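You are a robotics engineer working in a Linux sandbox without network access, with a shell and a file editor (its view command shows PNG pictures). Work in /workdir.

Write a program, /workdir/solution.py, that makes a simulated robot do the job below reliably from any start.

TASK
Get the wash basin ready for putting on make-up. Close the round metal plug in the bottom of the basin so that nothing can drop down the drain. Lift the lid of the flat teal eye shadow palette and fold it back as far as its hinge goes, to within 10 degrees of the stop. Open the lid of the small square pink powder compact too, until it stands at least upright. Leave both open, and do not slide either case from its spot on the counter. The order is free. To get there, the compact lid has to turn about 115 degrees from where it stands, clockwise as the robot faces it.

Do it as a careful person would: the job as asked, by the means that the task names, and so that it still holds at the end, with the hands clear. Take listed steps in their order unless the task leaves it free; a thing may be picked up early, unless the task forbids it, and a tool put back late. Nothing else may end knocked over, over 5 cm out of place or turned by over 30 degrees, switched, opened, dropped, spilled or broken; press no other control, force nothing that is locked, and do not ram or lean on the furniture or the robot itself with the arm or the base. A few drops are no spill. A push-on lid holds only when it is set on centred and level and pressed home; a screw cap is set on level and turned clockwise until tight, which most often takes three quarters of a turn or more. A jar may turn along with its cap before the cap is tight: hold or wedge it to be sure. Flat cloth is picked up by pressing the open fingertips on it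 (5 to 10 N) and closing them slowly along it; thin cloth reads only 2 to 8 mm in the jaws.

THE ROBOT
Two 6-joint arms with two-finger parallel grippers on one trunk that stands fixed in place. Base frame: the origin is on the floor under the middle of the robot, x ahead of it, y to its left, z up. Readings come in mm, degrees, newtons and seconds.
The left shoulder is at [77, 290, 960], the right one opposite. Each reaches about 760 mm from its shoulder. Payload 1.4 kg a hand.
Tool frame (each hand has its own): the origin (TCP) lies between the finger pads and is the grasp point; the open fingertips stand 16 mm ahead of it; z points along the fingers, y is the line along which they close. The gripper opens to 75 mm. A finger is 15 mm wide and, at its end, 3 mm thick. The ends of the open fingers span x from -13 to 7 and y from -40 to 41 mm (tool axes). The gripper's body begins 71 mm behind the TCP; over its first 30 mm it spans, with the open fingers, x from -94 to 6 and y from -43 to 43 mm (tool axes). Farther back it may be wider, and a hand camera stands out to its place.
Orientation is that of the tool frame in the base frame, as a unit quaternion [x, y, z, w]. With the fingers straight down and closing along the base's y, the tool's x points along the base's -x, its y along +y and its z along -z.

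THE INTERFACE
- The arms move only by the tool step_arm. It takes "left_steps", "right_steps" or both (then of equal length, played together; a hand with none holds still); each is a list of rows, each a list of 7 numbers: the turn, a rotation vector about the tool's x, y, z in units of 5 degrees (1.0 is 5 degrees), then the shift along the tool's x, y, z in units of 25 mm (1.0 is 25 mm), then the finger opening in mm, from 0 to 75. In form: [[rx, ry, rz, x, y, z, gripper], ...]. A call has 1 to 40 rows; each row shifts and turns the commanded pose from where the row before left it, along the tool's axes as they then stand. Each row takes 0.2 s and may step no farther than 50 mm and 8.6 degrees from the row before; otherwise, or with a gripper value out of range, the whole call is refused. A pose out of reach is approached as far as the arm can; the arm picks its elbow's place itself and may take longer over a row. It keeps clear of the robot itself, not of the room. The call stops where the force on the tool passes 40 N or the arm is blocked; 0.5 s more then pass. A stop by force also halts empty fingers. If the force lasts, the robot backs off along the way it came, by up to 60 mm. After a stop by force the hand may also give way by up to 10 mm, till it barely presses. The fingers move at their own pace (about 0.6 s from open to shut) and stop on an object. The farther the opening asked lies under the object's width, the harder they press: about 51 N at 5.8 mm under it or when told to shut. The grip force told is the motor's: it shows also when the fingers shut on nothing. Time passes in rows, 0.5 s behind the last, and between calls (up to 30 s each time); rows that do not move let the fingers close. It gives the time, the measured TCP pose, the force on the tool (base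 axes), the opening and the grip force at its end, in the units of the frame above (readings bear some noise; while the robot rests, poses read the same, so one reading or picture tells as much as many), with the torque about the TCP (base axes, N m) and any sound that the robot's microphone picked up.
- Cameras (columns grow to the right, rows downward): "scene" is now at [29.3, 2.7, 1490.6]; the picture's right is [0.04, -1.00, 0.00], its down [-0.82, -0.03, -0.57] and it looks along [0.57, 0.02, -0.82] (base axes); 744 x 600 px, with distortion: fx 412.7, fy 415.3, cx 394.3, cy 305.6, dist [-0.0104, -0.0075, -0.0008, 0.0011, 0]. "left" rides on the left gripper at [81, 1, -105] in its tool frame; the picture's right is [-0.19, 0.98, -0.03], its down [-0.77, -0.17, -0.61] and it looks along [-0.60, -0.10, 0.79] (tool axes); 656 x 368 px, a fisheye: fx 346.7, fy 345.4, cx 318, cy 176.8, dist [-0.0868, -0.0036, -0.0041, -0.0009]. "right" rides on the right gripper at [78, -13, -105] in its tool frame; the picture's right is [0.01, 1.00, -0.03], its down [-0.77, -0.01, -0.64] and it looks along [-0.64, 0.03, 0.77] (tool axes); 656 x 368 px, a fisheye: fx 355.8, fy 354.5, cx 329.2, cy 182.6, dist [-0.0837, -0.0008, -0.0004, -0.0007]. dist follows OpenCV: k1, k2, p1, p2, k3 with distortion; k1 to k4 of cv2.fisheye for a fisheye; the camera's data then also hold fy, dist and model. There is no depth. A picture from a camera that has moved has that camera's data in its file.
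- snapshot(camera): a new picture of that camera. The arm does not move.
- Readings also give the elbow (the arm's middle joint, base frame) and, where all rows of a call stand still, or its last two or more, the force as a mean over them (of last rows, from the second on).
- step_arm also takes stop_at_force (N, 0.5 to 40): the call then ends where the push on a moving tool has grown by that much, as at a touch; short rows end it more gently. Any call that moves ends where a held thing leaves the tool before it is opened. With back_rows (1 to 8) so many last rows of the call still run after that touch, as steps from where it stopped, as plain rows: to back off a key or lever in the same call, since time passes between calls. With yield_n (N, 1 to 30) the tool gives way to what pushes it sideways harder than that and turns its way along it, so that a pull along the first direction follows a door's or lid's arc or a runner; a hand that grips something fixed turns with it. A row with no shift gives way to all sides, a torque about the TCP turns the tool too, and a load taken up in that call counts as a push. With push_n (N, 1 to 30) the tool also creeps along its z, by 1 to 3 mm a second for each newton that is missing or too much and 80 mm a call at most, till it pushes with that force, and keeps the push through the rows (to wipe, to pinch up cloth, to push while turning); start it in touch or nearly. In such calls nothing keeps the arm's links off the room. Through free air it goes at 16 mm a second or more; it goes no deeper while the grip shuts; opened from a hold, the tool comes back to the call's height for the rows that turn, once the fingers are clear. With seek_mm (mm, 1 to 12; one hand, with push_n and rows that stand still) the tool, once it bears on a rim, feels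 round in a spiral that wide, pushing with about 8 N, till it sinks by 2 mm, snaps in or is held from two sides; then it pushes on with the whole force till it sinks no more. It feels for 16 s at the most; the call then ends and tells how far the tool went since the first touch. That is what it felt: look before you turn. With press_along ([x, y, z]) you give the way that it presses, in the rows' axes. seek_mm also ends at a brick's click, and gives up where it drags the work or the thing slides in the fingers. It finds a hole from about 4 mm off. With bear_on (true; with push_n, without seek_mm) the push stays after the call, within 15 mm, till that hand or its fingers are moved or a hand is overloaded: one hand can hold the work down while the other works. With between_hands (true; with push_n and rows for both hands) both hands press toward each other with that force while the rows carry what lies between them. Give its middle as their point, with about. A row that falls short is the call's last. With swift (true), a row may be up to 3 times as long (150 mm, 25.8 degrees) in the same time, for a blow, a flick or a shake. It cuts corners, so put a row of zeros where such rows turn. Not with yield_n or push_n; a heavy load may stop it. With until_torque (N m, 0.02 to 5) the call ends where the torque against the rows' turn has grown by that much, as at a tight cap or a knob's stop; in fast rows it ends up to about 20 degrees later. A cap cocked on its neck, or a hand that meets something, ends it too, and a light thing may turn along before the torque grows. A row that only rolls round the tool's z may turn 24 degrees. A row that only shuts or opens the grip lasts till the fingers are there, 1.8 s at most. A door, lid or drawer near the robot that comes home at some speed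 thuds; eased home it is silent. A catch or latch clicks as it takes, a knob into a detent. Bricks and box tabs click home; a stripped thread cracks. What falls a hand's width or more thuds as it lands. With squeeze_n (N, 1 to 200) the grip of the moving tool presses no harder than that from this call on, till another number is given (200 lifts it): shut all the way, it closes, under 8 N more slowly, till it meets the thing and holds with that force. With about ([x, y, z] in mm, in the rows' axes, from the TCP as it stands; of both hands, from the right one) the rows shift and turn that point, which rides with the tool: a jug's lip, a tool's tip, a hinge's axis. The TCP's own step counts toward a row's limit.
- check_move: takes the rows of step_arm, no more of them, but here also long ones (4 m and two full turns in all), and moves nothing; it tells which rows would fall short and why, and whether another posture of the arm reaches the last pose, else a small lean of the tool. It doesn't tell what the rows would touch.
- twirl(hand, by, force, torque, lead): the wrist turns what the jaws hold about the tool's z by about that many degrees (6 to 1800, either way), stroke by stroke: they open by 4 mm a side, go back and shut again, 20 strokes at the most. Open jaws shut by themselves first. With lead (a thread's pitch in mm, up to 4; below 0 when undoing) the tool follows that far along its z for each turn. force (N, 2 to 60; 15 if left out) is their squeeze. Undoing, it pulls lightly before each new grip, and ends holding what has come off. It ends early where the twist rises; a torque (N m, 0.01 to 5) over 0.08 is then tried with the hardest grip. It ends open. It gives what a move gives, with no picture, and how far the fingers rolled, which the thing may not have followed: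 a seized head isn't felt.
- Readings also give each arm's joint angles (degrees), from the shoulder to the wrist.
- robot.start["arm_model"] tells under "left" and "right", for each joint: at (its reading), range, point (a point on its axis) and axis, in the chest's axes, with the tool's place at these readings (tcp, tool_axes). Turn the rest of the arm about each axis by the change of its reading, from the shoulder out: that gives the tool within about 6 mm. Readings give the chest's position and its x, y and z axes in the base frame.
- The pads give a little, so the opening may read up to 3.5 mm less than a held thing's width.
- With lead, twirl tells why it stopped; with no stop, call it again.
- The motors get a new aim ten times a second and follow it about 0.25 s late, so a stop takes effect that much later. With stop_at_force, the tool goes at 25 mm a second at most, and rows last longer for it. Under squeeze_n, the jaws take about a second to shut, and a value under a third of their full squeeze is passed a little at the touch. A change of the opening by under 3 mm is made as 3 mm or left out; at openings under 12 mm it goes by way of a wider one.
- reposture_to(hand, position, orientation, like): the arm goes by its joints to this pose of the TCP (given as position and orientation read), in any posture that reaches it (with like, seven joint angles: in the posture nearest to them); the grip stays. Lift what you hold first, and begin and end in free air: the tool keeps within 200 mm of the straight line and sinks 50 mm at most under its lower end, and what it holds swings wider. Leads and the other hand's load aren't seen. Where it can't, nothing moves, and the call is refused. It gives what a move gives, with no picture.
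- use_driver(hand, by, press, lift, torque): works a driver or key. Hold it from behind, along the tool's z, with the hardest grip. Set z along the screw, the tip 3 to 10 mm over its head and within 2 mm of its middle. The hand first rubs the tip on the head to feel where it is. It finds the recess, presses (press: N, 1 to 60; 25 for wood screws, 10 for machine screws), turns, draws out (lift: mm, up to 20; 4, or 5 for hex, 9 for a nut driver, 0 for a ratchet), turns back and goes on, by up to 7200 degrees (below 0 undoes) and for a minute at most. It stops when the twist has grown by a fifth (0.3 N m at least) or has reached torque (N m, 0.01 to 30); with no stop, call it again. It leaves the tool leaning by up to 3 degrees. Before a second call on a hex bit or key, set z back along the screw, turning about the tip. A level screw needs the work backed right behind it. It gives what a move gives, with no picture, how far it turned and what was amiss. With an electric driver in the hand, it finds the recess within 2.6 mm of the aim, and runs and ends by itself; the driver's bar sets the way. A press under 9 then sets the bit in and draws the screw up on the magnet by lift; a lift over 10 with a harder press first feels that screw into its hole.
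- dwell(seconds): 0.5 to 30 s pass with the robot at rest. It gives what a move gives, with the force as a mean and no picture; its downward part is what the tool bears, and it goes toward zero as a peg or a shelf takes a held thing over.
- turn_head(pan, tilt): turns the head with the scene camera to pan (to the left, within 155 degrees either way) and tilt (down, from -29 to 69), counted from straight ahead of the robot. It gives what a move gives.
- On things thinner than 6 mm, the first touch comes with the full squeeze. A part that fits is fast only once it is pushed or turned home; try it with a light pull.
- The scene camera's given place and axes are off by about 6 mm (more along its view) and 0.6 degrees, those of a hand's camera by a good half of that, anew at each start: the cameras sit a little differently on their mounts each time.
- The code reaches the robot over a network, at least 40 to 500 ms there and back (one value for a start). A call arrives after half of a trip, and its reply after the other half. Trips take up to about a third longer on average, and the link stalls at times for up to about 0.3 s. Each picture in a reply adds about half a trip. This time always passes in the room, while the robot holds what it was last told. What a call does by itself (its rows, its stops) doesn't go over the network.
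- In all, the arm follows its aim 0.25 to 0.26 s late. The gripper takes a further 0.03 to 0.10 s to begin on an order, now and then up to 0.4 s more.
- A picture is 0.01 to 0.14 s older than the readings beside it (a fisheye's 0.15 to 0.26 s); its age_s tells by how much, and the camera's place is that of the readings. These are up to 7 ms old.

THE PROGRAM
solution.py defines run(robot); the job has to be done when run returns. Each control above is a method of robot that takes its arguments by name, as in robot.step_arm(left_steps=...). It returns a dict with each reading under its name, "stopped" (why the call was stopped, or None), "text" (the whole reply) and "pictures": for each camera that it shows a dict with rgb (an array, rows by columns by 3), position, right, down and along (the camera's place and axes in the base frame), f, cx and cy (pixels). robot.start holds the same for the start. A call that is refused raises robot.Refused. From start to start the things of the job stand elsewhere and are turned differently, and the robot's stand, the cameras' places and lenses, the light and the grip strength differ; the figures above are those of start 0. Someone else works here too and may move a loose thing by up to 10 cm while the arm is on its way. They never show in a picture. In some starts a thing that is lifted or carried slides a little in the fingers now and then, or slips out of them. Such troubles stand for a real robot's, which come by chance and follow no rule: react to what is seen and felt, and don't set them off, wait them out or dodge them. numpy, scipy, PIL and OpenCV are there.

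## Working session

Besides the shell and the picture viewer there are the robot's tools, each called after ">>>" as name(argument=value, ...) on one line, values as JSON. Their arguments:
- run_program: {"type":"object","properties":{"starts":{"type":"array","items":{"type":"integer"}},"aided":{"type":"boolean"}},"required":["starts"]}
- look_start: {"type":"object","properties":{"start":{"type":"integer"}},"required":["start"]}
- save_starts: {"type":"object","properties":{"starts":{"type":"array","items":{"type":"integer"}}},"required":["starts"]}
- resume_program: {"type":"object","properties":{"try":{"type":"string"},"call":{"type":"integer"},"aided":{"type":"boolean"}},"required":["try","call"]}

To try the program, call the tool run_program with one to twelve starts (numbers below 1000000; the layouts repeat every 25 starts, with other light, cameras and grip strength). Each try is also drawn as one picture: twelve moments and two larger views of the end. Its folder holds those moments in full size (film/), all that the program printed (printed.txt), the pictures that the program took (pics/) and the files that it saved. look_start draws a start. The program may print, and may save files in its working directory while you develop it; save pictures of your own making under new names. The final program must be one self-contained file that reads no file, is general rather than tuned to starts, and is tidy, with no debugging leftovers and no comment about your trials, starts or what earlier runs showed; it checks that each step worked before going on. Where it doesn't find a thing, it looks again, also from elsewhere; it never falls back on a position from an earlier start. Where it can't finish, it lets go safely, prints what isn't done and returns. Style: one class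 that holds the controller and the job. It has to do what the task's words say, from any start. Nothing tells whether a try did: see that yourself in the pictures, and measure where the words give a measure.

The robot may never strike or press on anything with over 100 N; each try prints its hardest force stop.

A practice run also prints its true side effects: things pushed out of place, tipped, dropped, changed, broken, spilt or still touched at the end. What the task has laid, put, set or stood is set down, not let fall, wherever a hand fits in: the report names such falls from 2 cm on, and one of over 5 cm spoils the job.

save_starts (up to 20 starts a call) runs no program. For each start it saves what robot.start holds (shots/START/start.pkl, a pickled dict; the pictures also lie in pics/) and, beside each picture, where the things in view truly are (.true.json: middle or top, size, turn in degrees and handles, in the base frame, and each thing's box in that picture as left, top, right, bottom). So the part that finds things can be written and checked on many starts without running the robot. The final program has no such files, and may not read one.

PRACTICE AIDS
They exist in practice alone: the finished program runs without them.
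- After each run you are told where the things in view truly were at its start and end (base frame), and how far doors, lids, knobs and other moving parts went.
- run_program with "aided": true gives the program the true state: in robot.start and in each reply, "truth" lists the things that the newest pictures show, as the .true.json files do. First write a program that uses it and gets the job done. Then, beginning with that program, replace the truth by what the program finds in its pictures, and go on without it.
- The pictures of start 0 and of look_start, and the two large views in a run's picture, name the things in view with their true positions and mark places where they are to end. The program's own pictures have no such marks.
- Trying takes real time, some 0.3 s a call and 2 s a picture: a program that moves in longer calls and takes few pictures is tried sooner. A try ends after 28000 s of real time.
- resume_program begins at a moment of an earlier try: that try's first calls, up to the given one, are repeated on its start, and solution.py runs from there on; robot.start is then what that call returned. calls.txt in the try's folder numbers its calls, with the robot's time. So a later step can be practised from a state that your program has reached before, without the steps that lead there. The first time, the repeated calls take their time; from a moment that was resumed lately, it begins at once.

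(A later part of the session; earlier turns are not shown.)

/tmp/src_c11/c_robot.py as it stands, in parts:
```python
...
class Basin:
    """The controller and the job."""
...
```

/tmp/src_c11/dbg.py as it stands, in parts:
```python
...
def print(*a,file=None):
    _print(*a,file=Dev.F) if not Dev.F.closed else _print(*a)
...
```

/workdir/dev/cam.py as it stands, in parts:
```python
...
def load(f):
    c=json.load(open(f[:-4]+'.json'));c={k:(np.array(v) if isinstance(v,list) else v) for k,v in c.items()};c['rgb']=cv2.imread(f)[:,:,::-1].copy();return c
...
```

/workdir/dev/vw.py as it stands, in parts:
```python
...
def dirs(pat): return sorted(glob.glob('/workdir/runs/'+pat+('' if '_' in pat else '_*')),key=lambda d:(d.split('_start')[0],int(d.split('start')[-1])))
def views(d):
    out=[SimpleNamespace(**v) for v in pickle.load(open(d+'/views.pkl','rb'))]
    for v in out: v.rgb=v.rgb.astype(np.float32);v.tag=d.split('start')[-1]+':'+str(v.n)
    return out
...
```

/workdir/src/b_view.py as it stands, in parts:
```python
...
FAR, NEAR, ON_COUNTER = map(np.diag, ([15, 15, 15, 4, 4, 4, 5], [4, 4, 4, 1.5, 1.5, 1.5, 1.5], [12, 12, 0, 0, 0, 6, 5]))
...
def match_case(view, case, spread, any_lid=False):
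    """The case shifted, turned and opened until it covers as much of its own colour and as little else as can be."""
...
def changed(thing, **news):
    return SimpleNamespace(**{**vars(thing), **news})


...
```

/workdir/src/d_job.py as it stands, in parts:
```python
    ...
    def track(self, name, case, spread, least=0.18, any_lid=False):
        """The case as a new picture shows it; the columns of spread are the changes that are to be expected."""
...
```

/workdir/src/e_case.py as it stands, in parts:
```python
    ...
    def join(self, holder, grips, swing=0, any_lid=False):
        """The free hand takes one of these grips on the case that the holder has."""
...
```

```bash
cd /workdir && dev/tr 089 all; dev/tr 083_start41 all | sed -n '/MARK palette/,$p' | head -90
```

```text
== runs/089_start46 247 390.3 s snapshot
held 380.2 63.2 68.6 68.9
loose 381.4 64.2 68.6 69.6
tight 382.5 64.5 68.6 68.9
open 383.9 64.5 74.9 68.9
dwelt 386.7 64.5 74.9 68.9
20 387.8 64.5 74.9 68.9
6 389.0 64.5 74.9 69.3
200 390.2 64.5 74.9 68.9
MARK palette 209 342.6
212 l sup 0.95 k1.003 L0 [112.8 -41.1  96.5] y [-35 -26  37] 74.9 -0.0
AT [0. 0.] 0.0 true -0 off [0. 0. 0.] yaw 0
  PLAN 14 cost 14 [-65. -19.] to [ 3. -9.] 14.0
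216 l sup 0.87 k1.003 L0 [-85.7 -72.   48.7] y [49  2 30] 74.9 -0.0
218 l sup 0.90 k1.003 L0 [-81.7 -71.4  51.9] y [48  3 32] 0.0 -0.0
220 l sup 0.90 k1.003 L0 [-78.8 -35.7  43.8] y [47  4 32] 0.0 -0.0
224 l sup 0.91 k1.003 L0 [-74.4 -14.4  36.5] y [47  4 32] 0.0 -0.0
228 l sup 0.82 k1.003 L0 [-74.6 -14.9  13.9] y [47  4 32] 0.0 -0.0
AT [16. -6.] 4.0 true -0 off [16. -7. -1.] yaw 4
  PLAN 14.0 cost 44 [-65. -19.] to [ 20. -15.] 18.0
239 l sup 0.91 k0.999 L0 [-93.8 -64.9  49.6] y [47 -3 33] 74.9 -0.0
241 l sup 0.89 k0.999 L0 [-86.7 -61.6  53.6] y [46 -1 35] 0.0 -0.0
243 l sup 0.88 k0.999 L0 [-82.  -32.1  42.1] y [45 -1 35] 0.0 -0.0
247 l sup 0.90 k0.999 L0 [-72.3 -15.   37.2] y [45 -2 35] 0.0 -0.0
251 l sup 0.89 k0.999 L0 [-73.  -14.1  35.7] y [45 -2 35] 0.0 -0.0
254 l sup 0.78 k0.999 L0 [-71.8 -12.5   9.2] y [46 -3 35] 0.0 -0.0
257 l sup 0.74 k0.999 L0 [-73.1 -12.5  12.6] y [46 -2 34] 0.0 -0.0
AT [ 29. -12.] 7.0 true -0 off [ 28. -14.  -1.] yaw 7
  PLAN 14.0 cost 97 [-52.  35.] to [ 25. -21.] 21.0
267 l sup 0.75 k1.002 L0 [-106.6   35.    47.9] y [ 7 37 43] 74.9 -0.0
270 l sup 0.72 k1.002 L0 [-101.1   35.1   53.2] y [ 4 38 43] 0.0 -0.0
272 l sup 0.87 k1.002 L0 [-73.5  37.7  47. ] y [ 3 38 43] 0.0 -0.0
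276 l sup 0.68 k1.002 L0 [-57.4  43.5  39.9] y [ 5 37 43] 0.0 -0.0
280 l sup 0.62 k1.002 L0 [-56.3  45.1  36.1] y [ 5 37 43] 0.0 -0.0
284 l sup 0.41 k1.002 L0 [-51.7  42.4  16.3] y [ 6 38 43] 0.0 -0.0
288 l sup 0.38 k1.002 L0 [-55.2  43.8  17.1] y [ 5 37 43] 0.0 -0.0
AT [ 29. -18.] 18.0 true -0 off [ 28. -20.   1.] yaw 19
TAKE palette left [-55.3  -0.4  13.9] [ 78.8   4.3 -61.4] score -64.0
301 l sup 0.98 k1.004 L0 [-104.1    0.4   57.6] y [ 1 56 14] 74.9 -0.0
304 l sup 0.97 k1.004 L0 [-96.3  -7.9  64.4] y [ 0 56 11] 74.9 -0.0
307 l sup 0.97 k1.004 L0 [-74.1  -8.6  52.2] y [ 1 56 11] 74.9 -0.0
310 l sup 0.95 k1.004 L0 [-55.4  -6.8  42.1] y [ 1 56 11] 74.9 -0.0
314 l sup 0.36 k1.004 L0 [-53.6  -5.3  21.2] y [ 0 56 11] 74.9 -0.0
318 l sup 0.35 k1.004 L0 [-53.2  -0.8  23.6] y [ 0 56 10] 74.9 -0.0
322 l sup 0.51 k1.004 L0 [-56.3   1.9  11.1] y [ 0 57  5] 74.9 -0.0
325 l sup 0.27 k1.004 L0 [-55.9   0.9  14.6] y [-1 57  4] 74.9 -0.0
328 l sup 0.26 k1.010 L0 [-56.    0.4  14.3] y [-1 57  3] 70.0 -0.0
MARK up330 330 540.6
SETTING (0, 55, -1) 119 20
332 l sup 0.88 k1.010 L0 [-66.1  -1.7  16.5] y [-1 57  4] 70.0 -0.0
334 l sup 0.87 k1.010 L0 [-65.8  -1.5  16.7] y [-1 57  4] 70.0 -0.0
TAKE palette right [-18.   -0.    6.9] [29.2  1.2 95.6] score 33.0
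336 r sup 0.77 k1.010 L0 [ -4.1 -40.8 -64.9] y [  6  55 -15] 74.5 -0.0
338 r sup 0.88 k1.010 L0 [  6.6  -6.2 -56.1] y [  1  56 -11] 74.5 -0.0
341 r sup 0.87 k1.010 L0 [  1.2  -5.4 -31.9] y [  0  56 -11] 74.5 -0.0
345 r sup 0.89 k1.010 L0 [-17.2  -7.7 -17.3] y [  0  56 -10] 74.5 -0.0
349 r sup 0.89 k1.010 L0 [-15.8  -3.9 -18.8] y [  0  56 -11] 74.5 -0.0
351 r sup 0.85 k1.010 L0 [-12.7  -5.   -1.4] y [  0  56 -10] 74.5 -0.0
355 r sup 0.86 k1.010 L0 [-15.8   0.   -0.5] y [ -1  56 -11] 74.5 -0.0
359 r sup 0.87 k1.010 L0 [-19.7   1.    7.9] y [ 2 57 -1] 74.5 -0.0
361 r sup 0.91 k1.010 L0 [-19.2   1.3   7.1] y [ 0 57  0] 74.5 -0.0
364 r sup 0.88 k1.010 L0 [-18.3  -0.7   7.1] y [ 0 57  0] 70.0 -0.0
367 r sup 0.88 k1.010 L0 [-18.4  -0.9   6.5] y [ 0 57  0] 70.0 0.0
370 r sup 0.83 k1.010 L0 [-19.1  -1.    6.1] y [ 0 57  2] 70.0 0.0
TAKE palette left [22.  -0.1 14.6] [ 55.9   2.9 -82.9] score 26.0
372 l sup 0.99 k1.010 L0 [-52.1   2.8  82.2] y [-1 56 12] 74.9 0.0
375 l sup 1.00 k1.010 L0 [-65.9 -11.1  69.9] y [ 0 56 10] 74.9 0.0
378 l sup 1.00 k1.010 L0 [-13.6  -5.8  50.2] y [ 0 56 11] 74.9 0.0
382 l sup 0.90 k1.010 L0 [20.1 -7.8 39.2] y [ 0 56 11] 74.9 0.0
386 l sup 0.46 k1.010 L0 [22.8 -4.1 21. ] y [ 0 56 12] 74.9 0.0
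389 l sup 0.43 k1.010 L0 [22.   1.  20.5] y [-2 56 12] 74.9 0.0
391 l sup 0.50 k1.010 L0 [24.   2.6 13.3] y [ 0 57  2] 74.9 -0.0
395 l sup 0.48 k1.010 L0 [23.9  2.3 13.4] y [ 0 57  2] 74.9 -0.0
397 l sup 0.48 k1.010 L0 [21.6  0.8 13. ] y [ 1 57  2] 74.9 -0.0
400 l sup 0.53 k1.010 L0 [21.7  0.2 12.9] y [ 1 57  2] 69.6 0.0
404 r sup 0.81 k1.010 L59 [-19.6  -1.4   4.7] y [ 0 57  3] 70.0 23.8
407 r sup 0.79 k1.010 L60 [-18.6  -1.7   3.8] y [ 0 57  1] 70.0 16.3
TAKE palette left [  0.  -13.3  57.4] [ 81.9 -28.7 -49.7] score 25.0
Trying again, as the left camera has lost the palette.
411 r sup 0.86 k1.010 L60 [-19.5  -1.4   4.9] y [ 0 57  2] 70.0 15.5
414 r sup 0.80 k1.010 L60 [-19.2  -1.7   4.5] y [ 0 57  2] 70.0 15.4
TAKE palette left [  0.  -13.3  57.4] [ 81.9 -28.7 -49.7] score 30.0
416 l sup 0.89 k1.010 L15 [-88.9  -1.   74.6] y [ -3  50 -28] 74.9 15.3
Trying again, as the lid doesn't stand as expected.
418 r sup 0.91 k1.010 L14 [-21.1  -0.6   8.4] y [ 0 57  2] 70.0 15.2
421 r sup 0.76 k1.010 L15 [-21.   -0.7   7.7] y [ 0 57  2] 70.0 15.1
TAKE palette left [-22.   -2.   23.4] [ 55.9  23.7 -79.4] score 30.0
423 l sup 0.98 k1.010 L15 [-47.  -16.9  79.2] y [ 0 51 26] 74.9 15.1
425 l sup 0.98 k1.010 L15 [-70.8 -24.2  71.5] y [ 0 52 24] 74.9 15.0
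427 l sup 0.97 k1.010 L15 [-41.3 -15.   57.2] y [-1 52 25] 74.9 15.0
429 l sup 0.96 k1.010 L15 [-22.4 -14.4  46.6] y [ 0 52 25] 74.9 15.0
433 l sup 0.87 k1.010 L15 [-23.2  -8.5  28.8] y [ 0 51 25] 74.9 14.9
437 l sup 0.85 k1.010 L15 [-21.7  -6.8  30. ] y [-1 51 26] 74.9 14.9
440 l sup 0.73 k1.010 L9 [-19.9  -3.6  23.2] y [ 1 55 16] 74.9 8.9
442 l sup 0.55 k1.010 L4 [-20.5  -2.3  20.1] y [ 0 56 11] 74.9 4.7
444 l sup 0.58 k1.010 L4 [-20.7  -1.2  17.3] y [-1 57  6] 74.9 4.6
Trying again, as the left hand has missed the palette.
448 r sup 0.75 k1.010 L15 [-20.9  -0.6   7.8] y [ 0 57  1] 70.0 6.1
451 r sup 0.80 k1.010 L15 [-21.3  -0.6   8. ] y [ 0 57  2] 70.0 6.0
```

```bash
cd /workdir && cat dev/vw.py dev/fits.py dev/zoom.py; dev/tr 083_start28 all | sed -n '/DOWN palette/,$p' | head -50
```

```text
import glob,pickle,sys
exec(''.join(open(f).read() for f in sorted(glob.glob('/workdir/src/[a-z]_*.py'))))
np.set_printoptions(precision=1,suppress=True,linewidth=200)
def dirs(pat): return sorted(glob.glob('/workdir/runs/'+pat+('' if '_' in pat else '_*')),key=lambda d:(d.split('_start')[0],int(d.split('start')[-1])))
def views(d):
    out=[SimpleNamespace(**v) for v in pickle.load(open(d+'/views.pkl','rb'))]
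    for v in out: v.rgb=v.rgb.astype(np.float32);v.tag=d.split('start')[-1]+':'+str(v.n)
    return out
def pix(v,P): return project(v,apply(inverse(v.camera),P))
def bgr(v): return np.ascontiguousarray(v.rgb[...,::-1].astype(np.uint8))
def crop(im,c,w,h,s=1):
    M=np.array([[s,0,w/2-s*c[0]],[0,s,h/2-s*c[1]]],float);return cv2.warpAffine(im,M,(w,h),flags=cv2.INTER_CUBIC),M
def dots(im,uv,col=(0,0,255),M=None,r=1):
    for p in np.reshape(uv,(-1,2)):
        if M is not None: p=M@np.r_[p,1]
        if np.abs(p).max()<5000: cv2.circle(im,(int(round(p[0])),int(round(p[1]))),r,col,-1)
def sheet(ims,cols,tags=None,out='/workdir/dev/t.png'):
    ims=[i.copy() for i in ims]
    for i,t in zip(ims,tags or []): cv2.putText(i,str(t),(3,14),0,.5,(0,0,255),1)
    while len(ims)%cols: ims.append(ims[0]*0)
    cv2.imwrite(out,np.vstack([np.hstack(ims[i:i+cols]) for i in range(0,len(ims),cols)]))
def true_case(v,kind):
    t=v.truth[kind[0]+'lid'];c=np.array(t['centre'],float);a=unit(np.array(t['axis'])*[1,1,0])
    s=v.truth.get('powder compact' if kind=='compact' else 'eye shadow palette',{}).get('size')
    k=s[0]/CASE_SIZE[kind][0] if s else 1
    return SimpleNamespace(kind=kind,scale=k,lid=0,frame=pose(c-15.4*k*Z,axes(Z,a)))
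def show_fit(v,c,w=390,h=300,s=1.5):
    P=outline(v,c)[1];im,M=crop(bgr(v),(P.min(0)+P.max(0))/2,w,h,s);dots(im,P[::2],M=M,r=1);return im
# fits.py RUN [n ...] : overlays of the tracked fits
exec(open('/workdir/dev/vw.py').read())
d=dirs(sys.argv[1])[-1];V=[v for v in views(d) if (str(v.n) in sys.argv[2:] if sys.argv[2:] else hasattr(v,'guess'))];ims=[]
for v in V:
    im=bgr(v)
    if hasattr(v,'guess'): dots(im,outline(v,SimpleNamespace(**getattr(v,'fit',v.guess)))[1][::2],(0,0,255) if hasattr(v,'fit') else (0,255,255))
    ims.append(cv2.resize(im,(520,292),interpolation=cv2.INTER_AREA) if v.fisheye else crop(im,np.array(im.shape[1::-1])/2-[0,60],520,292,.9)[0])
sheet(ims,min(3,len(ims)),[v.tag for v in V])
exec(open('/workdir/dev/vw.py').read())
ims=[];tags=[]
for a in sys.argv[1:]:
    r,ns=a.split(':');V=[v for v in views(dirs(r)[-1]) if str(v.n) in ns.split(',')]
    for v in V:
        c=SimpleNamespace(**getattr(v,'fit',getattr(v,'guess',None)));P=outline(v,c)[1];s=min(4,330/np.ptp(P,axis=0).max())
        im=crop(bgr(v),(P.min(0)+P.max(0))/2,500,400,s)[0];ims.append(np.uint8(255*(im/255.)**.6));tags.append(v.tag)
sheet(ims,min(3,len(ims)),tags)
DOWN palette 45
399 s sup 0.74 k1.012 L41 [ 4.4 -8.2 -0. ] y [ 0 57  0] False 43.8
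SEEN palette lid 41 [-7. -6.] 0.0 true 44 off [-8. -7.  1.] yaw -1
MARK spread399 399 695.1
SPREAD
  WAY [ 0.  -2.7 16.7] [ 34.2 -60.4 -72. ] [  0.  -56.7  47.6] score 12
401 l sup 0.60 k1.012 L44 [25.5 80.7 79.7] y [ -1  46 -34] 75.0 43.8
403 l sup 0.66 k1.012 L43 [14.3 68.3 71.7] y [  0  44 -37] 0.0 43.8
405 l sup 0.53 k1.012 L43 [ 4.3 57.6 56.6] y [  0  44 -37] 0.0 43.8
409 l sup 0.50 k1.012 L45 [-1.3 47.9 45.4] y [  0  46 -34] 0.0 43.8
413 l sup 0.50 k1.012 L47 [-5.8  9.5 37.4] y [  0  41 -40] 0.0 44.2
417 l sup 0.50 k1.012 L48 [-2.6 -4.8 21.2] y [  2  42 -38] 0.0 45.4
421 l sup 0.51 k1.012 L49 [-1.8 -0.9 22.3] y [  1  43 -37] 0.0 45.9
432 l sup 0.55 k1.012 L27 [24.3 25.2 68.5] y [ -2  45 -35] 50.2 113.2
433 l sup 0.57 k1.012 L44 [22.4 26.4 69.7] y [ -2  44 -36] 50.2 113.2
434 l sup 0.33 k1.012 L64 [25.8 21.7 67.2] y [ -3  47 -33] 50.2 113.2
435 l sup 0.53 k1.012 L96 [24.8 31.4 68.1] y [ -3  46 -34] 50.2 113.2
436 l sup 0.53 k1.012 L112 [24.3 23.  69.1] y [ -2  46 -34] 50.2 113.2
438 s sup 0.77 k1.012 L42 [ 5.  -3.4  0. ] y [ 1 57  0] False 113.2
SEEN palette lid 42 [-3. -6.] 1.0 true 113 off [-3. -7.  1.] yaw 0
MARK spread438 438 750.5
SPREAD
  WAY [-26.9  -2.7  16. ] [ 17.4 -63.3 -75.4] [  0.  -56.7  47.6] score 8
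440 l sup 0.72 k1.012 L37 [14.1 92.9 79. ] y [ -1  46 -35] 75.0 113.2
442 l sup 0.66 k1.012 L38 [ 6.4 76.1 73.5] y [  0  43 -37] 0.0 113.2
444 l sup 0.69 k1.012 L39 [-11.   58.1  61.3] y [ -1  43 -37] 0.0 113.2
448 l sup 0.71 k1.012 L39 [-23.9  47.5  47.9] y [  0  45 -36] 0.0 113.2
452 l sup 0.67 k1.012 L38 [-25.5  48.7  41.9] y [  0  44 -36] 0.0 113.2
456 l sup 0.61 k1.012 L42 [-31.1   7.3  30. ] y [  1  44 -37] 0.0 113.2
460 l sup 0.53 k1.012 L42 [-30.4  -3.7  16.7] y [  0  44 -37] 0.0 113.1
463 l sup 0.53 k1.012 L44 [-28.4  -3.3  17.7] y [  0  44 -37] 0.0 113.1
474 l sup 0.65 k1.012 L20 [-6.7 14.4 81.7] y [ -1  45 -36] 50.0 115.0
475 l sup 0.67 k1.012 L47 [-9.3 18.9 82.7] y [ -1  43 -38] 50.0 115.0
476 l sup 0.35 k1.012 L62 [-3.6 15.3 80.1] y [ -3  44 -37] 50.0 115.0
477 l sup 0.54 k1.012 L90 [-6.9  7.  65.3] y [ -1  46 -34] 50.0 115.0
478 l sup 0.63 k1.012 L115 [-8.3 13.2 83.9] y [ -1  46 -35] 50.0 115.0
480 s sup 0.78 k1.012 L39 [ 3.5 -4.7  0. ] y [-2 57  0] False 115.0
SEEN palette lid 39 [-4. -4.] -2.0 true 115 off [-5. -5.  1.] yaw -3
MARK spread480 480 807.5
SPREAD
  WAY [ 0.  -2.7 16.7] [ 34.2 -60.4 -72. ] [  0.  -56.7  47.6] score 12
482 l sup 0.57 k1.012 L42 [19.1 81.8 80.2] y [ -1  46 -34] 75.0 115.0
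484 l sup 0.38 k1.012 L40 [15.9 68.1 69.6] y [  0  44 -37] 0.0 115.0
486 l sup 0.56 k1.012 L40 [ 8.6 59.  52.2] y [  0  42 -39] 0.0 115.0
490 l sup 0.58 k1.012 L39 [-0.  47.9 43.3] y [  1  43 -38] 0.0 115.0
494 l sup 0.58 k1.012 L41 [-4.1  8.7 30.3] y [  0  44 -37] 0.0 115.0
497 l sup 0.55 k1.012 L43 [-2.2 -4.2 17.3] y [  0  45 -36] 0.0 115.0
508 l sup 0.46 k1.012 L18 [18.8 14.9 89.9] y [ -2  47 -32] 50.0 115.0
509 l sup 0.62 k1.012 L47 [10.6 20.5 88.6] y [ -2  44 -36] 50.0 115.0
510 l sup 0.34 k1.012 L71 [16.9 16.  84.3] y [ -4  46 -34] 50.0 115.0
```

```bash
cd /workdir && python dev/zoom.py 083_start28:399,438,433,440,401,480
```

```text
(no output)
```

View /workdir/dev/t.png

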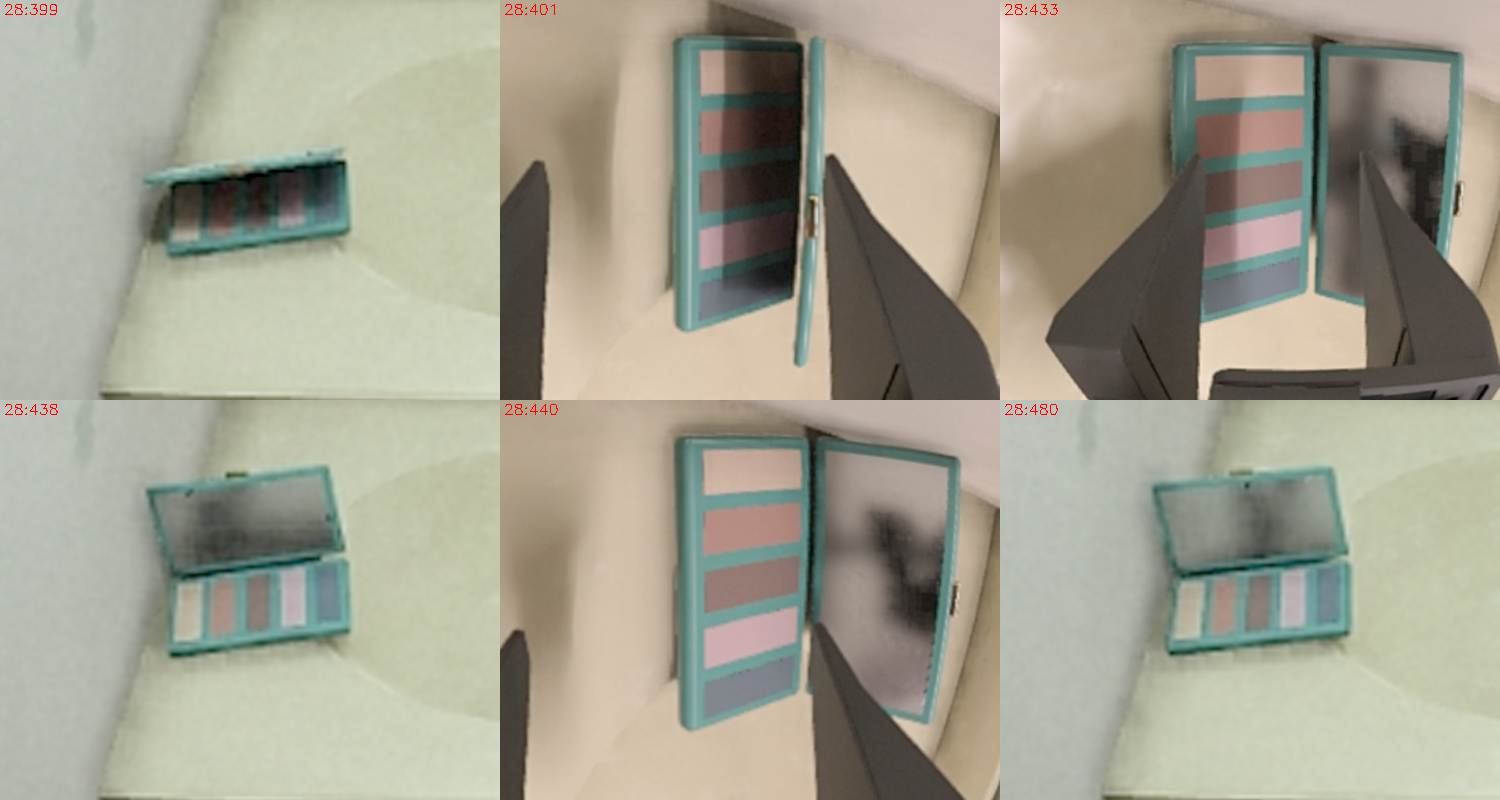

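```bash
cd /workdir && cat > dev/w11.py <<'P'
exec(open('/workdir/dev/vw.py').read())
from multiprocessing import Pool
def one(d):
    try: V=views(d)
    except Exception: return []
    out=[]
    for i,v in enumerate(V):
        if v.name=='scene' and hasattr(v,'guess') and i>5 and all(w.name==V[i-1].name and hasattr(w,'fit') and abs(w.widths[w.name]-50)<2 for w in V[i-5:i]):
            g=SimpleNamespace(**v.guess);t=v.truth[g.kind[0]+'lid']['now'];h=V[i-1];gh=SimpleNamespace(**h.guess)
            r=[match_case(h,changed(gh,lid=113),1.5*NEAR,True).lid,match_case(v,changed(g,lid=113),ON_COUNTER,True).lid,match_case(v,changed(g,lid=50),ON_COUNTER,True).lid]
            out.append('%s %d %s true %3.0f old %3.0f | hand %3.0f scene113 %3.0f scene50 %3.0f'%(d[-11:],v.n,g.kind[0],t,g.lid,*r))
    return out
with Pool(4) as p:
    for o in p.map(one,sum((dirs('%03d'%n) for n in range(60,84)),[])):
        for l in o: print(l)
P
nproc; time python dev/w11.py
```

```text
2multiprocessing.pool.RemoteTraceback: 
"""
Traceback (most recent call last):
  File "/workdir/dev/w11.py", line 8, in one
    if v.name=='scene' and hasattr(v,'guess') and i>5 and all(w.name==V[i-1].name and hasattr(w,'fit') and abs(w.widths[w.name]-50)<2 for w in V[i-5:i]):
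                                                          ~~~^^^^^^^^^^^^^^^^^^^^^^^^^^^^^^^^^^^^^^^^^^^^^^^^^^^^^^^^^^^^^^^^^^^^^^^^^^^^^^^^^^^^^^^^^^^
  File "/workdir/dev/w11.py", line 8, in <genexpr>
    if v.name=='scene' and hasattr(v,'guess') and i>5 and all(w.name==V[i-1].name and hasattr(w,'fit') and abs(w.widths[w.name]-50)<2 for w in V[i-5:i]):
                                                                                                               ~~~~~~~~^^^^^^^^
KeyError: 'scene'
"""

The above exception was the direct cause of the following exception:

Traceback (most recent call last):
  File "/workdir/dev/w11.py", line 14, in <module>
    for o in p.map(one,sum((dirs('%03d'%n) for n in range(60,84)),[])):
             ~~~~~^^^^^^^^^^^^^^^^^^^^^^^^^^^^^^^^^^^^^^^^^^^^^^^^^^^^
KeyError: 'scene'

real	0m21.044s
user	0m21.648s
sys	0m7.048s
```

```bash
cd /workdir && sed -i 's/w.widths\[w.name\]/w.widths.get(w.name,0)/; s/Pool(4)/Pool(2)/' dev/w11.py && time OMP_NUM_THREADS=1 python dev/w11.py
```

```text
/081_start5 42 p true  96 old  96 | hand 112 scene113  87 scene50  87
/081_start5 76 p true 103 old 104 | hand 100 scene113  95 scene50  93
/081_start5 109 p true  97 old  97 | hand 113 scene113  89 scene50  89
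/081_start5 146 p true 101 old 102 | hand 112 scene113  92 scene50  92
/082_start5 40 p true 108 old  67 | hand 113 scene113  95 scene50  95
/082_start5 74 p true 110 old 111 | hand 114 scene113  99 scene50  96
/082_start5 112 p true 115 old  19 | hand 114 scene113 102 scene50 104
083_start28 438 p true 113 old  44 | hand 113 scene113 100 scene50  98
083_start28 480 p true 115 old  47 | hand 113 scene113 101 scene50 100
083_start28 514 p true 115 old  47 | hand 113 scene113 101 scene50 100
083_start28 559 p true 115 old 116 | hand 113 scene113 101 scene50 100
083_start73 203 c true 115 old 115 | hand 116 scene113 110 scene50 110
real	0m33.482s
user	0m51.236s
sys	0m7.002s
```

```bash
cd /workdir && cat > dev/w12.py <<'P'
exec(open('/workdir/dev/vw.py').read())
from multiprocessing import Pool
def one(d):
    try: V=views(d)
    except Exception: return []
    out=[]
    for i,v in enumerate(V):
        if v.name=='scene' and hasattr(v,'guess') and hasattr(v,'fit'):
            g=SimpleNamespace(**v.guess);t=v.truth[g.kind[0]+'lid']['now']
            b=SimpleNamespace(look=lambda n:v)
            f=[Basin.track(b,'scene',changed(g,lid=l),ON_COUNTER,0,a) for l,a in((g.lid,False),(g.lid,True))]
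            out.append((g.kind,t,'%s %3d %s true %3.0f prior %3.0f | '%(d[-11:].replace('start',''),v.n,g.kind[0],t,g.lid)+' '.join('%3.0f/%.2f'%(x.lid,x.support) for x in f)))
    return out
with Pool(2) as p:
    for l in sorted(sum(p.map(one,sum((dirs('%03d'%n) for n in range(74,84)),[])),[])): print(l[2])
P
time OMP_NUM_THREADS=1 python dev/w12.py > /tmp/w12.txt; grep ' p ' /tmp/w12.txt; grep ' c ' /tmp/w12.txt | awk '{printf "%s:%s>%s,%s  ", $5,$7,$9,$10}'
```

```text
/079_3 372 p true  -0 prior   0 |   0/0.72   0/0.72
/079_3 410 p true  -0 prior   0 |   0/0.65   0/0.65
/079_3 257 p true   3 prior  25 |   5/0.92  11/0.89
/079_3 296 p true   3 prior   0 |   0/0.76   0/0.76
/079_3 335 p true   3 prior   0 |   0/0.74   0/0.74
/079_3 628 p true   3 prior  29 |   2/0.89   0/0.91
/079_3 664 p true   3 prior   2 |   0/0.75   0/0.75
/079_3 701 p true   3 prior   0 |   0/0.71   0/0.71
/079_3 739 p true   3 prior   0 |   0/0.65   0/0.65
/079_3 778 p true   3 prior   0 |   0/0.69   0/0.69
/079_3 589 p true  39 prior  45 |  36/0.54  34/0.86
/079_3 216 p true  39 prior  45 |  36/0.54  33/0.81
/078_5 521 p true  42 prior  45 |  40/0.79  41/0.78
083_28 399 p true  44 prior  45 |  41/0.74  43/0.72
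/079_5 296 p true  46 prior  45 |  47/0.78  47/0.78
/081_5   1 p true  46 prior  47 |  47/0.78  47/0.78
/082_5   1 p true  46 prior  47 |  47/0.78  47/0.78
/079_3 958 p true  47 prior  45 |  43/0.74  43/0.74
/078_3 413 p true  50 prior  53 |  48/0.79  48/0.79
/078_3 422 p true  50 prior  48 |  48/0.79  48/0.79
/078_3 431 p true  50 prior  48 |  48/0.78  48/0.78
/074_5 239 p true  52 prior  45 |  52/0.76  52/0.76
/074_5 242 p true  52 prior  52 |  52/0.77  52/0.77
/074_5 245 p true  52 prior  52 |  52/0.76  52/0.76
/078_5 551 p true  91 prior  91 |  90/0.80  90/0.80
/078_5 554 p true  91 prior  90 |  91/0.80  91/0.80
/078_5 557 p true  91 prior  91 |  90/0.81  90/0.81
/081_5  42 p true  96 prior  96 |  95/0.72  95/0.72
/081_5 109 p true  97 prior  97 |  97/0.73  97/0.73
/081_5 146 p true 101 prior 102 |  99/0.58  99/0.58
/081_5 149 p true 101 prior  99 |  99/0.61  99/0.61
/081_5 152 p true 101 prior  99 |  99/0.58  99/0.58
/079_5 329 p true 102 prior 103 | 101/0.76 101/0.76
/081_5  76 p true 103 prior 104 | 102/0.80 102/0.80
/082_5  40 p true 108 prior  67 | 105/0.86 105/0.86
/082_5  74 p true 110 prior 111 | 106/0.84 106/0.84
/079_5 362 p true 110 prior 111 | 108/0.84 108/0.84
/079_5 363 p true 110 prior 108 | 108/0.82 108/0.82
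/079_5 364 p true 110 prior 108 | 108/0.81 108/0.81
/079_5 365 p true 110 prior 108 | 108/0.84 108/0.84
/079_5 368 p true 110 prior 108 | 108/0.83 108/0.83
/079_5 369 p true 110 prior 108 | 108/0.83 108/0.83
/079_5 370 p true 110 prior 108 | 109/0.82 109/0.82
/079_5 371 p true 110 prior 109 | 108/0.82 108/0.82
/079_5 372 p true 110 prior 108 | 108/0.84 108/0.84
/079_5 373 p true 110 prior 108 | 108/0.82 108/0.82
/079_5 376 p true 110 prior 108 | 108/0.83 108/0.83
/079_5 377 p true 110 prior 108 | 108/0.82 108/0.82
/079_5 378 p true 110 prior 108 | 108/0.82 108/0.82
/079_5 379 p true 110 prior 108 | 108/0.83 108/0.83
/079_5 380 p true 110 prior 108 | 108/0.82 108/0.82
/079_5 381 p true 110 prior 108 | 108/0.82 108/0.82
083_28 438 p true 113 prior  44 |  42/0.77 112/0.72
083_47 314 p true 115 prior 115 | 117/0.59 117/0.47
/078_4 376 p true 115 prior 115 | 117/0.58 117/0.51
083_37 317 p true 115 prior 113 | 113/0.55 113/0.55
083_42 646 p true 115 prior 115 | 114/0.66 114/0.69
/079_3 997 p true 115 prior 116 | 109/0.91 109/0.91
/082_5 112 p true 115 prior  19 |  35/0.57 114/0.79
/082_5 143 p true 115 prior  35 |  33/0.57 113/0.83
/082_5 174 p true 115 prior  33 |  29/0.76 114/0.88
074_24 248 p true 115 prior 115 | 117/0.31 117/0.31
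078_11 401 p true 115 prior 115 | 117/0.44 117/0.41
078_18 472 p true 115 prior 115 | 117/0.36 117/0.36
078_20 477 p true 115 prior 115 | 114/0.48 114/0.48
083_28 480 p true 115 prior  47 |  39/0.78 114/0.69
083_28 514 p true 115 prior  47 |  38/0.78 116/0.72
083_28 520 p true 115 prior  38 |  35/0.75 115/0.72
083_28 559 p true 115 prior 116 | 113/0.74 113/0.74
083_44 282 p true 115 prior 114 | 117/0.50 117/0.44
083_46 504 p true 115 prior 115 | 117/0.23 117/0.23
45:53>43/0.92,43/0.92  88:88>88/0.69,88/0.69  101:103>101/1.00,101/1.00  102:103>100/1.00,100/1.00  115:116>113/0.88,113/0.88  115:115>112/0.72,112/0.72  115:115>112/0.73,112/0.73  115:115>112/0.91,112/0.91  115:115>113/1.00,113/1.00  115:115>112/0.99,112/0.99  115:115>115/0.94,115/0.94  115:114>115/0.83,115/0.83  115:112>112/0.75,112/0.75  115:113>114/0.80,114/0.80  115:115>115/0.90,115/0.90  115:115>114/0.84,114/0.84  
real	1m20.309s
user	2m19.060s
sys	0m5.716s
```

```bash
cd /workdir && sed -i 's/((g.lid,False),(g.lid,True))/((113,True),(60,True))/' dev/w12.py && OMP_NUM_THREADS=1 python dev/w12.py > /tmp/w12.txt; awk '{split($9,a,"/");split($10,b,"/"); d=a[1]-$5;e=b[1]-$5; if (d*d>16||e*e>16) print}' /tmp/w12.txt; wc -l /tmp/w12.txt
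```

```text
078_20 157 c true  45 prior  53 |  40/0.93  43/0.93
078_11 201 c true 115 prior 115 | 112/1.00  75/0.85
083_44 140 c true 115 prior 112 | 113/0.75   0/0.88
/079_3 257 p true   3 prior  25 |  11/0.89  11/0.89
/079_3 589 p true  39 prior  45 |  33/0.84  34/0.86
/079_3 216 p true  39 prior  45 |  33/0.81  33/0.81
/078_5 521 p true  42 prior  45 |  37/0.77  37/0.77
/079_3 997 p true 115 prior 116 | 109/0.90 111/0.92
078_11 401 p true 115 prior 115 | 109/0.49 117/0.42
078_18 472 p true 115 prior 115 | 117/0.36 108/0.44
87 /tmp/w12.txt
```

```bash
cd /workdir && python - <<'P'
import glob,json,re
R={}
for f in glob.glob('shots/*/pics/*scene*.true.json')+glob.glob('shots/*/*scene*.true.json'):
    n=int(f.split('/')[1]);d=json.load(open(f));d=d if isinstance(d,list) else d.get('things',d)
    for t in d:
        if t.get('name')=='eye shadow palette': R[n]=t['size']
print(sorted((v[1],n,v[0]) for n,v in R.items()))
P
dev/tr 083_start73 all | sed -n '/MARK palette/,$p' | head -120
```

```text
[(66.0, 7, 122.0), (66.0, 8, 122.0), (67.0, 2, 124.0), (68.0, 10, 127.0), (69.0, 21, 129.0), (70.0, 6, 129.0), (70.0, 17, 131.0), (71.0, 3, 131.0), (71.0, 12, 132.0), (72.0, 1, 135.0), (73.0, 20, 135.0), (73.0, 22, 135.0), (75.0, 4, 139.0), (75.0, 29, 139.0), (75.0, 73, 140.0), (75.0, 98, 140.0)]
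MARK palette 205 307.8
208 l sup 0.78 k1.080 L0 [52.  16.3 77.4] y [  0  45 -35] 75.0 -0.0
AT [0. 0.] 0.0 true -0 off [0. 0. 0.] yaw 0
  PLAN 54 cost 26 [-70. -21.] to [ 3. 16.] 27.0
AT [0. 0.] 0.0 true -0 off [0. 0. 0.] yaw 0
  PLAN -59 cost 23 [-56. -38.] to [-19.  -1.] -30.0
212 l sup 0.87 k1.080 L0 [-84.3  14.8 106.1] y [-31 -33  36] 75.0 -0.0
215 l sup 0.84 k1.080 L0 [-70.5  10.1  92.3] y [-30 -34  35] 0.0 -0.0
217 l sup 0.82 k1.080 L0 [-63.5 -27.2  54.8] y [-30 -34  35] 0.0 -0.0
221 l sup 0.54 k1.080 L0 [-54.9 -57.7  39.1] y [-29 -34  36] 0.0 -0.0
225 l sup 0.39 k1.080 L0 [-53.3 -56.2   8.8] y [ 28  37 -34] 0.0 -0.0
229 l sup 0.41 k1.080 L0 [-54.  -58.2  15.2] y [ 30  36 -33] 0.0 -0.0
AT [-25.   6.] -32.0 true -0 off [-24.   5.   0.] yaw -33
  PLAN -29.0 cost 14 [39. 38.] to [-4.  1.] -61.0
242 l sup 0.56 k1.080 L0 [34.9 64.8 66.5] y [43  1 38] 75.0 -0.0
244 l sup 0.58 k1.080 L0 [28.8 82.8 56.2] y [42 -1 39] 0.0 -0.0
246 l sup 0.68 k1.080 L0 [33.5 61.8 45.9] y [43 -1 38] 0.0 -0.0
248 l sup 0.71 k1.080 L0 [41.9 46.6 36.5] y [43 -2 38] 0.0 -0.0
250 l sup 0.53 k1.080 L0 [42.2 47.5 18.9] y [43 -2 38] 0.0 -0.0
TAKE palette left [-36.    0.3  15.3] [ 69.5   0.  -71.9] score 7.0
264 l sup 0.98 k1.080 L0 [-69.7  -5.   74. ] y [  0  56 -12] 75.0 -0.0
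266 l sup 0.99 k1.080 L0 [-83.2  12.   64.4] y [  0  56 -10] 75.0 -0.0
269 l sup 0.97 k1.080 L0 [-56.6   4.6  55.6] y [  0  56 -12] 75.0 -0.0
273 l sup 0.95 k1.080 L0 [-35.9   6.9  41.7] y [  0  56 -12] 75.0 -0.0
277 l sup 0.73 k1.080 L0 [-37.    8.3  22.9] y [  0  56 -11] 75.0 -0.0
281 l sup 0.82 k1.080 L0 [-36.5   2.3  24.4] y [  1  56 -13] 75.0 -0.0
285 l sup 0.52 k1.080 L0 [-36.    1.3  20.3] y [ 3 57 -8] 75.0 -0.0
289 l sup 0.79 k1.080 L0 [-34.6   1.9  17.7] y [  2  56 -10] 75.0 -0.0
293 l sup 0.54 k1.080 L0 [-47.2  -1.9  28. ] y [ 3 57  5] 75.0 -0.0
297 l sup 0.75 k1.080 L0 [-27.2 -12.7  29.1] y [-1 57 -5] 75.0 -0.0
301 l sup 0.89 k1.080 L0 [-35.2  11.   39.1] y [  0  56 -11] 75.0 -0.0
304 l sup 0.91 k1.080 L0 [-35.2   8.6  41.3] y [  0  56 -11] 75.0 -0.0
307 l sup 0.78 k1.080 L0 [-36.1   8.2  24.3] y [  0  56 -12] 75.0 -0.0
311 l sup 0.60 k1.080 L0 [-33.5   2.4  23.4] y [  1  56 -13] 75.0 -0.0
315 l sup 0.64 k1.080 L0 [-34.8   1.3  19. ] y [ 3 57 -8] 75.0 -0.0
319 l sup 0.54 k1.080 L0 [-51.    2.9  33.6] y [ 7 57 -2] 75.0 -0.0
323 l sup 0.53 k1.080 L0 [-29.2 -17.5  41.2] y [ 5 56 -9] 75.0 -0.0
327 l sup 0.95 k1.080 L0 [-28.4   6.1  38.7] y [  2  55 -14] 75.0 -0.0
331 l sup 0.95 k1.080 L0 [-33.7  -2.5  54. ] y [  2  55 -16] 75.0 -0.0
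333 l sup 0.86 k1.080 L0 [-34.6   7.9  41.6] y [  1  56 -12] 75.0 -0.0
337 l sup 0.78 k1.080 L0 [-36.8   3.7  34.8] y [  1  56 -13] 75.0 -0.0
341 l sup 0.82 k1.080 L0 [-37.4   1.7  34.6] y [  2  56 -13] 75.0 -0.0
345 l sup 0.97 k1.080 L0 [-36.9  -0.1  55.2] y [  2  55 -16] 75.0 -0.0
349 l sup 0.97 k1.080 L0 [-37.5  -1.8  55.6] y [  2  55 -16] 75.0 -0.0
353 l sup 0.98 k1.080 L0 [-37.2  -4.   59.6] y [  2  55 -17] 75.0 -0.0
357 l sup 0.86 k1.080 L0 [-37.3   5.5  43. ] y [  2  55 -15] 75.0 -0.0
361 l sup 0.68 k1.080 L0 [-36.1   2.8  31.1] y [  2  55 -14] 75.0 -0.0
365 l sup 0.82 k1.080 L0 [-35.9   2.1  34.3] y [  3  56 -13] 75.0 -0.0
369 l sup 0.96 k1.080 L0 [-37.4   4.3  52.7] y [  2  55 -16] 75.0 -0.0
373 l sup 0.88 k1.080 L0 [-36.5  -0.   45.3] y [  3  55 -16] 75.0 -0.0
377 l sup 0.81 k1.080 L0 [-36.8  -0.5  37.1] y [  2  55 -16] 75.0 -0.0
381 l sup 0.79 k1.080 L0 [-36.7   0.8  35.6] y [  2  55 -14] 74.8 -0.0
385 l sup 0.85 k1.080 L0 [-39.2   9.   38.2] y [  2  55 -15] 75.0 -0.0
389 l sup 0.60 k1.080 L0 [-34.9   5.6  28.5] y [  3  55 -14] 75.0 -0.0
393 l sup 0.70 k1.080 L0 [-43.3   6.9  39.2] y [ 11  54 -17] 75.0 -0.0
Trying again: opening the palette, as a pose is out of reach.
MARK palette 397 624.8
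400 l sup 0.69 k1.080 L0 [-69.5 -28.2  79.5] y [-23  40 -34] 75.0 -0.0
AT [38. -4.] -24.0 true -0 off [37. -4.  0.] yaw -25
  PLAN 74 cost 36 [ 21. -38.] to [-5.  0.] 13.0
AT [38. -4.] -24.0 true -0 off [37. -4.  0.] yaw -25
  PLAN -39 cost 19 [-21. -38.] to [-7.  4.] -63.0
404 l sup 0.59 k1.080 L0 [-108.5    4.   101.9] y [ 16  42 -36] 75.0 -0.0
406 l sup 0.76 k1.080 L0 [-67.4  20.4  80.1] y [-14 -37  41] 0.0 -0.0
409 l sup 0.82 k1.080 L0 [-42.1 -25.8  61.5] y [ 14  40 -39] 0.0 -0.0
413 l sup 0.64 k1.080 L0 [-13.7 -51.1  36.2] y [ 15  41 -37] 0.0 -0.0
417 l sup 0.55 k1.080 L0 [-15.2 -48.1  17.3] y [ 14  41 -37] 0.0 -0.0
TAKE palette left [-60.2  -0.3  15.3] [ 69.5   0.  -71.9] score 12.0
430 l sup 0.98 k1.080 L0 [-82.5 -38.8  72.2] y [ 0 57  9] 74.5 -0.0
433 l sup 0.99 k1.080 L0 [-96.7  -9.5  62.1] y [ 0 56 11] 74.5 -0.0
436 l sup 0.98 k1.080 L0 [-75.2  -7.7  50.2] y [ 0 56 11] 74.5 -0.0
440 l sup 0.97 k1.080 L0 [-61.2  -6.6  36.9] y [ 0 56 11] 74.5 -0.0
443 l sup 0.87 k1.080 L0 [-62.4  -5.9  22.8] y [ 0 56 11] 74.5 -0.0
447 l sup 0.87 k1.080 L0 [-60.2  -4.5  27.4] y [-1 56 12] 74.5 -0.0
451 l sup 0.78 k1.080 L0 [-58.6  -0.9  19.8] y [-2 57  6] 74.5 -0.0
455 l sup 0.80 k1.080 L0 [-60.7  -0.3  22.6] y [ 0 57  3] 74.5 -0.0
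459 l sup 0.84 k1.080 L0 [-59.9  -0.2  22.4] y [ 0 57  3] 74.5 -0.0
463 l sup 0.84 k1.080 L0 [-60.2  -0.1  22.9] y [ 0 57  2] 74.5 -0.0
467 l sup 0.82 k1.080 L0 [-59.9  -0.1  23.7] y [ 0 57  1] 74.5 -0.0
469 l sup 0.79 k1.080 L0 [-60.5   0.1  23.9] y [ 0 57  0] 74.5 -0.0
473 l sup 0.83 k1.080 L0 [-59.5  -0.1  24.2] y [-1 57  0] 74.5 -0.0
475 l sup 0.86 k1.080 L0 [-59.8  -0.1  24.3] y [ 0 57  0] 74.5 -0.0
479 l sup 0.94 k1.080 L0 [-56.3 -16.1  39. ] y [-4 56  9] 74.5 -0.0
483 l sup 0.95 k1.080 L0 [-58.2  -7.7  42. ] y [ 0 56 10] 74.5 -0.0
487 l sup 0.88 k1.080 L0 [-58.4  -8.6  25.1] y [ 0 56 11] 74.5 -0.0
491 l sup 0.85 k1.080 L0 [-61.4  -2.3  21.3] y [-1 56 13] 74.5 -0.0
495 l sup 0.80 k1.080 L0 [-59.6  -0.9  19.7] y [-1 57  7] 74.5 -0.0
499 l sup 0.89 k1.080 L0 [-60.3  -0.9  20.9] y [ 0 57  5] 74.5 -0.0
503 l sup 0.92 k1.080 L0 [-61.7   0.   24.5] y [-1 57  1] 74.5 -0.0
507 l sup 0.81 k1.080 L0 [-60.4  -0.   24.5] y [-1 57  0] 74.5 -0.0
511 l sup 0.84 k1.080 L0 [-60.3   0.3  25. ] y [-1 57 -1] 74.5 -0.0
515 l sup 0.94 k1.080 L0 [-57.3 -12.8  37.1] y [-3 56 11] 74.5 -0.0
519 l sup 0.93 k1.080 L0 [-58.3  -7.9  44.2] y [-1 56 11] 74.5 -0.0
522 l sup 0.83 k1.080 L0 [-59.7  -6.6  21.2] y [ 0 56 12] 74.5 -0.0
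526 l sup 0.95 k1.080 L0 [-61.1  -3.6  23. ] y [ 0 56 12] 74.5 -0.0
530 l sup 0.83 k1.080 L0 [-59.7  -0.9  20.3] y [-1 57  6] 74.5 -0.0
534 l sup 0.78 k1.080 L0 [-59.6  -0.8  21.5] y [-1 57  5] 74.5 -0.0
538 l sup 0.84 k1.080 L0 [-59.1  -0.2  23.9] y [-1 57  1] 74.5 -0.0
542 l sup 0.83 k1.080 L0 [-58.4  -0.2  24.7] y [-2 57  0] 74.5 -0.0
546 l sup 0.84 k1.080 L0 [-55.6   2.8  23. ] y [-2 57 -2] 74.5 -0.0
550 l sup 0.86 k1.080 L0 [-52.4   1.   22.6] y [-2 57 -3] 74.5 0.0
552 l sup 0.82 k1.080 L0 [-51.7   1.   22.6] y [-2 57 -3] 74.5 0.0
556 l sup 0.73 k1.080 L0 [-51.7   0.9  23.6] y [-1 57 -1] 74.5 0.0
558 l sup 0.72 k1.080 L0 [-55.5   0.4  14.5] y [ 0 57  1] 75.0 -0.0
562 l sup 0.76 k1.080 L0 [-54.7   0.2  14.2] y [ 0 57  1] 75.0 -0.0
565 l sup 0.79 k1.074 L0 [-54.2   0.1  14.1] y [ 0 57  1] 74.5 0.0
MARK up567 567 879.0
SETTING (0, 10, 1) 45 -21
569 l sup 0.54 k1.074 L0 [-53.3   0.   14.5] y [-1 57  2] 74.5 0.0
571 l sup 0.51 k1.074 L0 [-52.9   0.4  14.2] y [-1 57  1] 74.5 0.0
TAKE palette right [-18.   -0.1   5.9] [55.9  0.  82.9] score 33.0
573 r sup 0.89 k1.074 L0 [ -2.7 -20.5 -59.7] y [  4  56 -10] 74.5 0.0
576 r sup 0.93 k1.074 L0 [  0.6 -10.2 -49.5] y [  0  56 -11] 74.5 0.0
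578 r sup 0.88 k1.074 L0 [-10.9 -12.3 -36.1] y [  0  56 -11] 74.5 0.0
581 r sup 0.90 k1.074 L0 [-19.   -7.1 -17.3] y [  0  56 -11] 74.5 0.0
583 r sup 0.80 k1.074 L0 [-19.7  -7.7  -3.8] y [  0  56 -11] 74.5 0.0
587 r sup 0.90 k1.074 L0 [-18.5  -1.5  -2.8] y [ -1  56 -11] 74.5 0.0
591 r sup 0.86 k1.074 L0 [-17.6  -0.8  -1.9] y [ 1 57 -7] 74.5 -0.0
595 r sup 0.93 k1.074 L0 [-17.9  -0.7  -3.7] y [ 0 57 -6] 74.5 -0.0
599 r sup 0.89 k1.074 L0 [-17.1  -3.3 -13.6] y [ -1  56 -11] 74.5 -0.0
```

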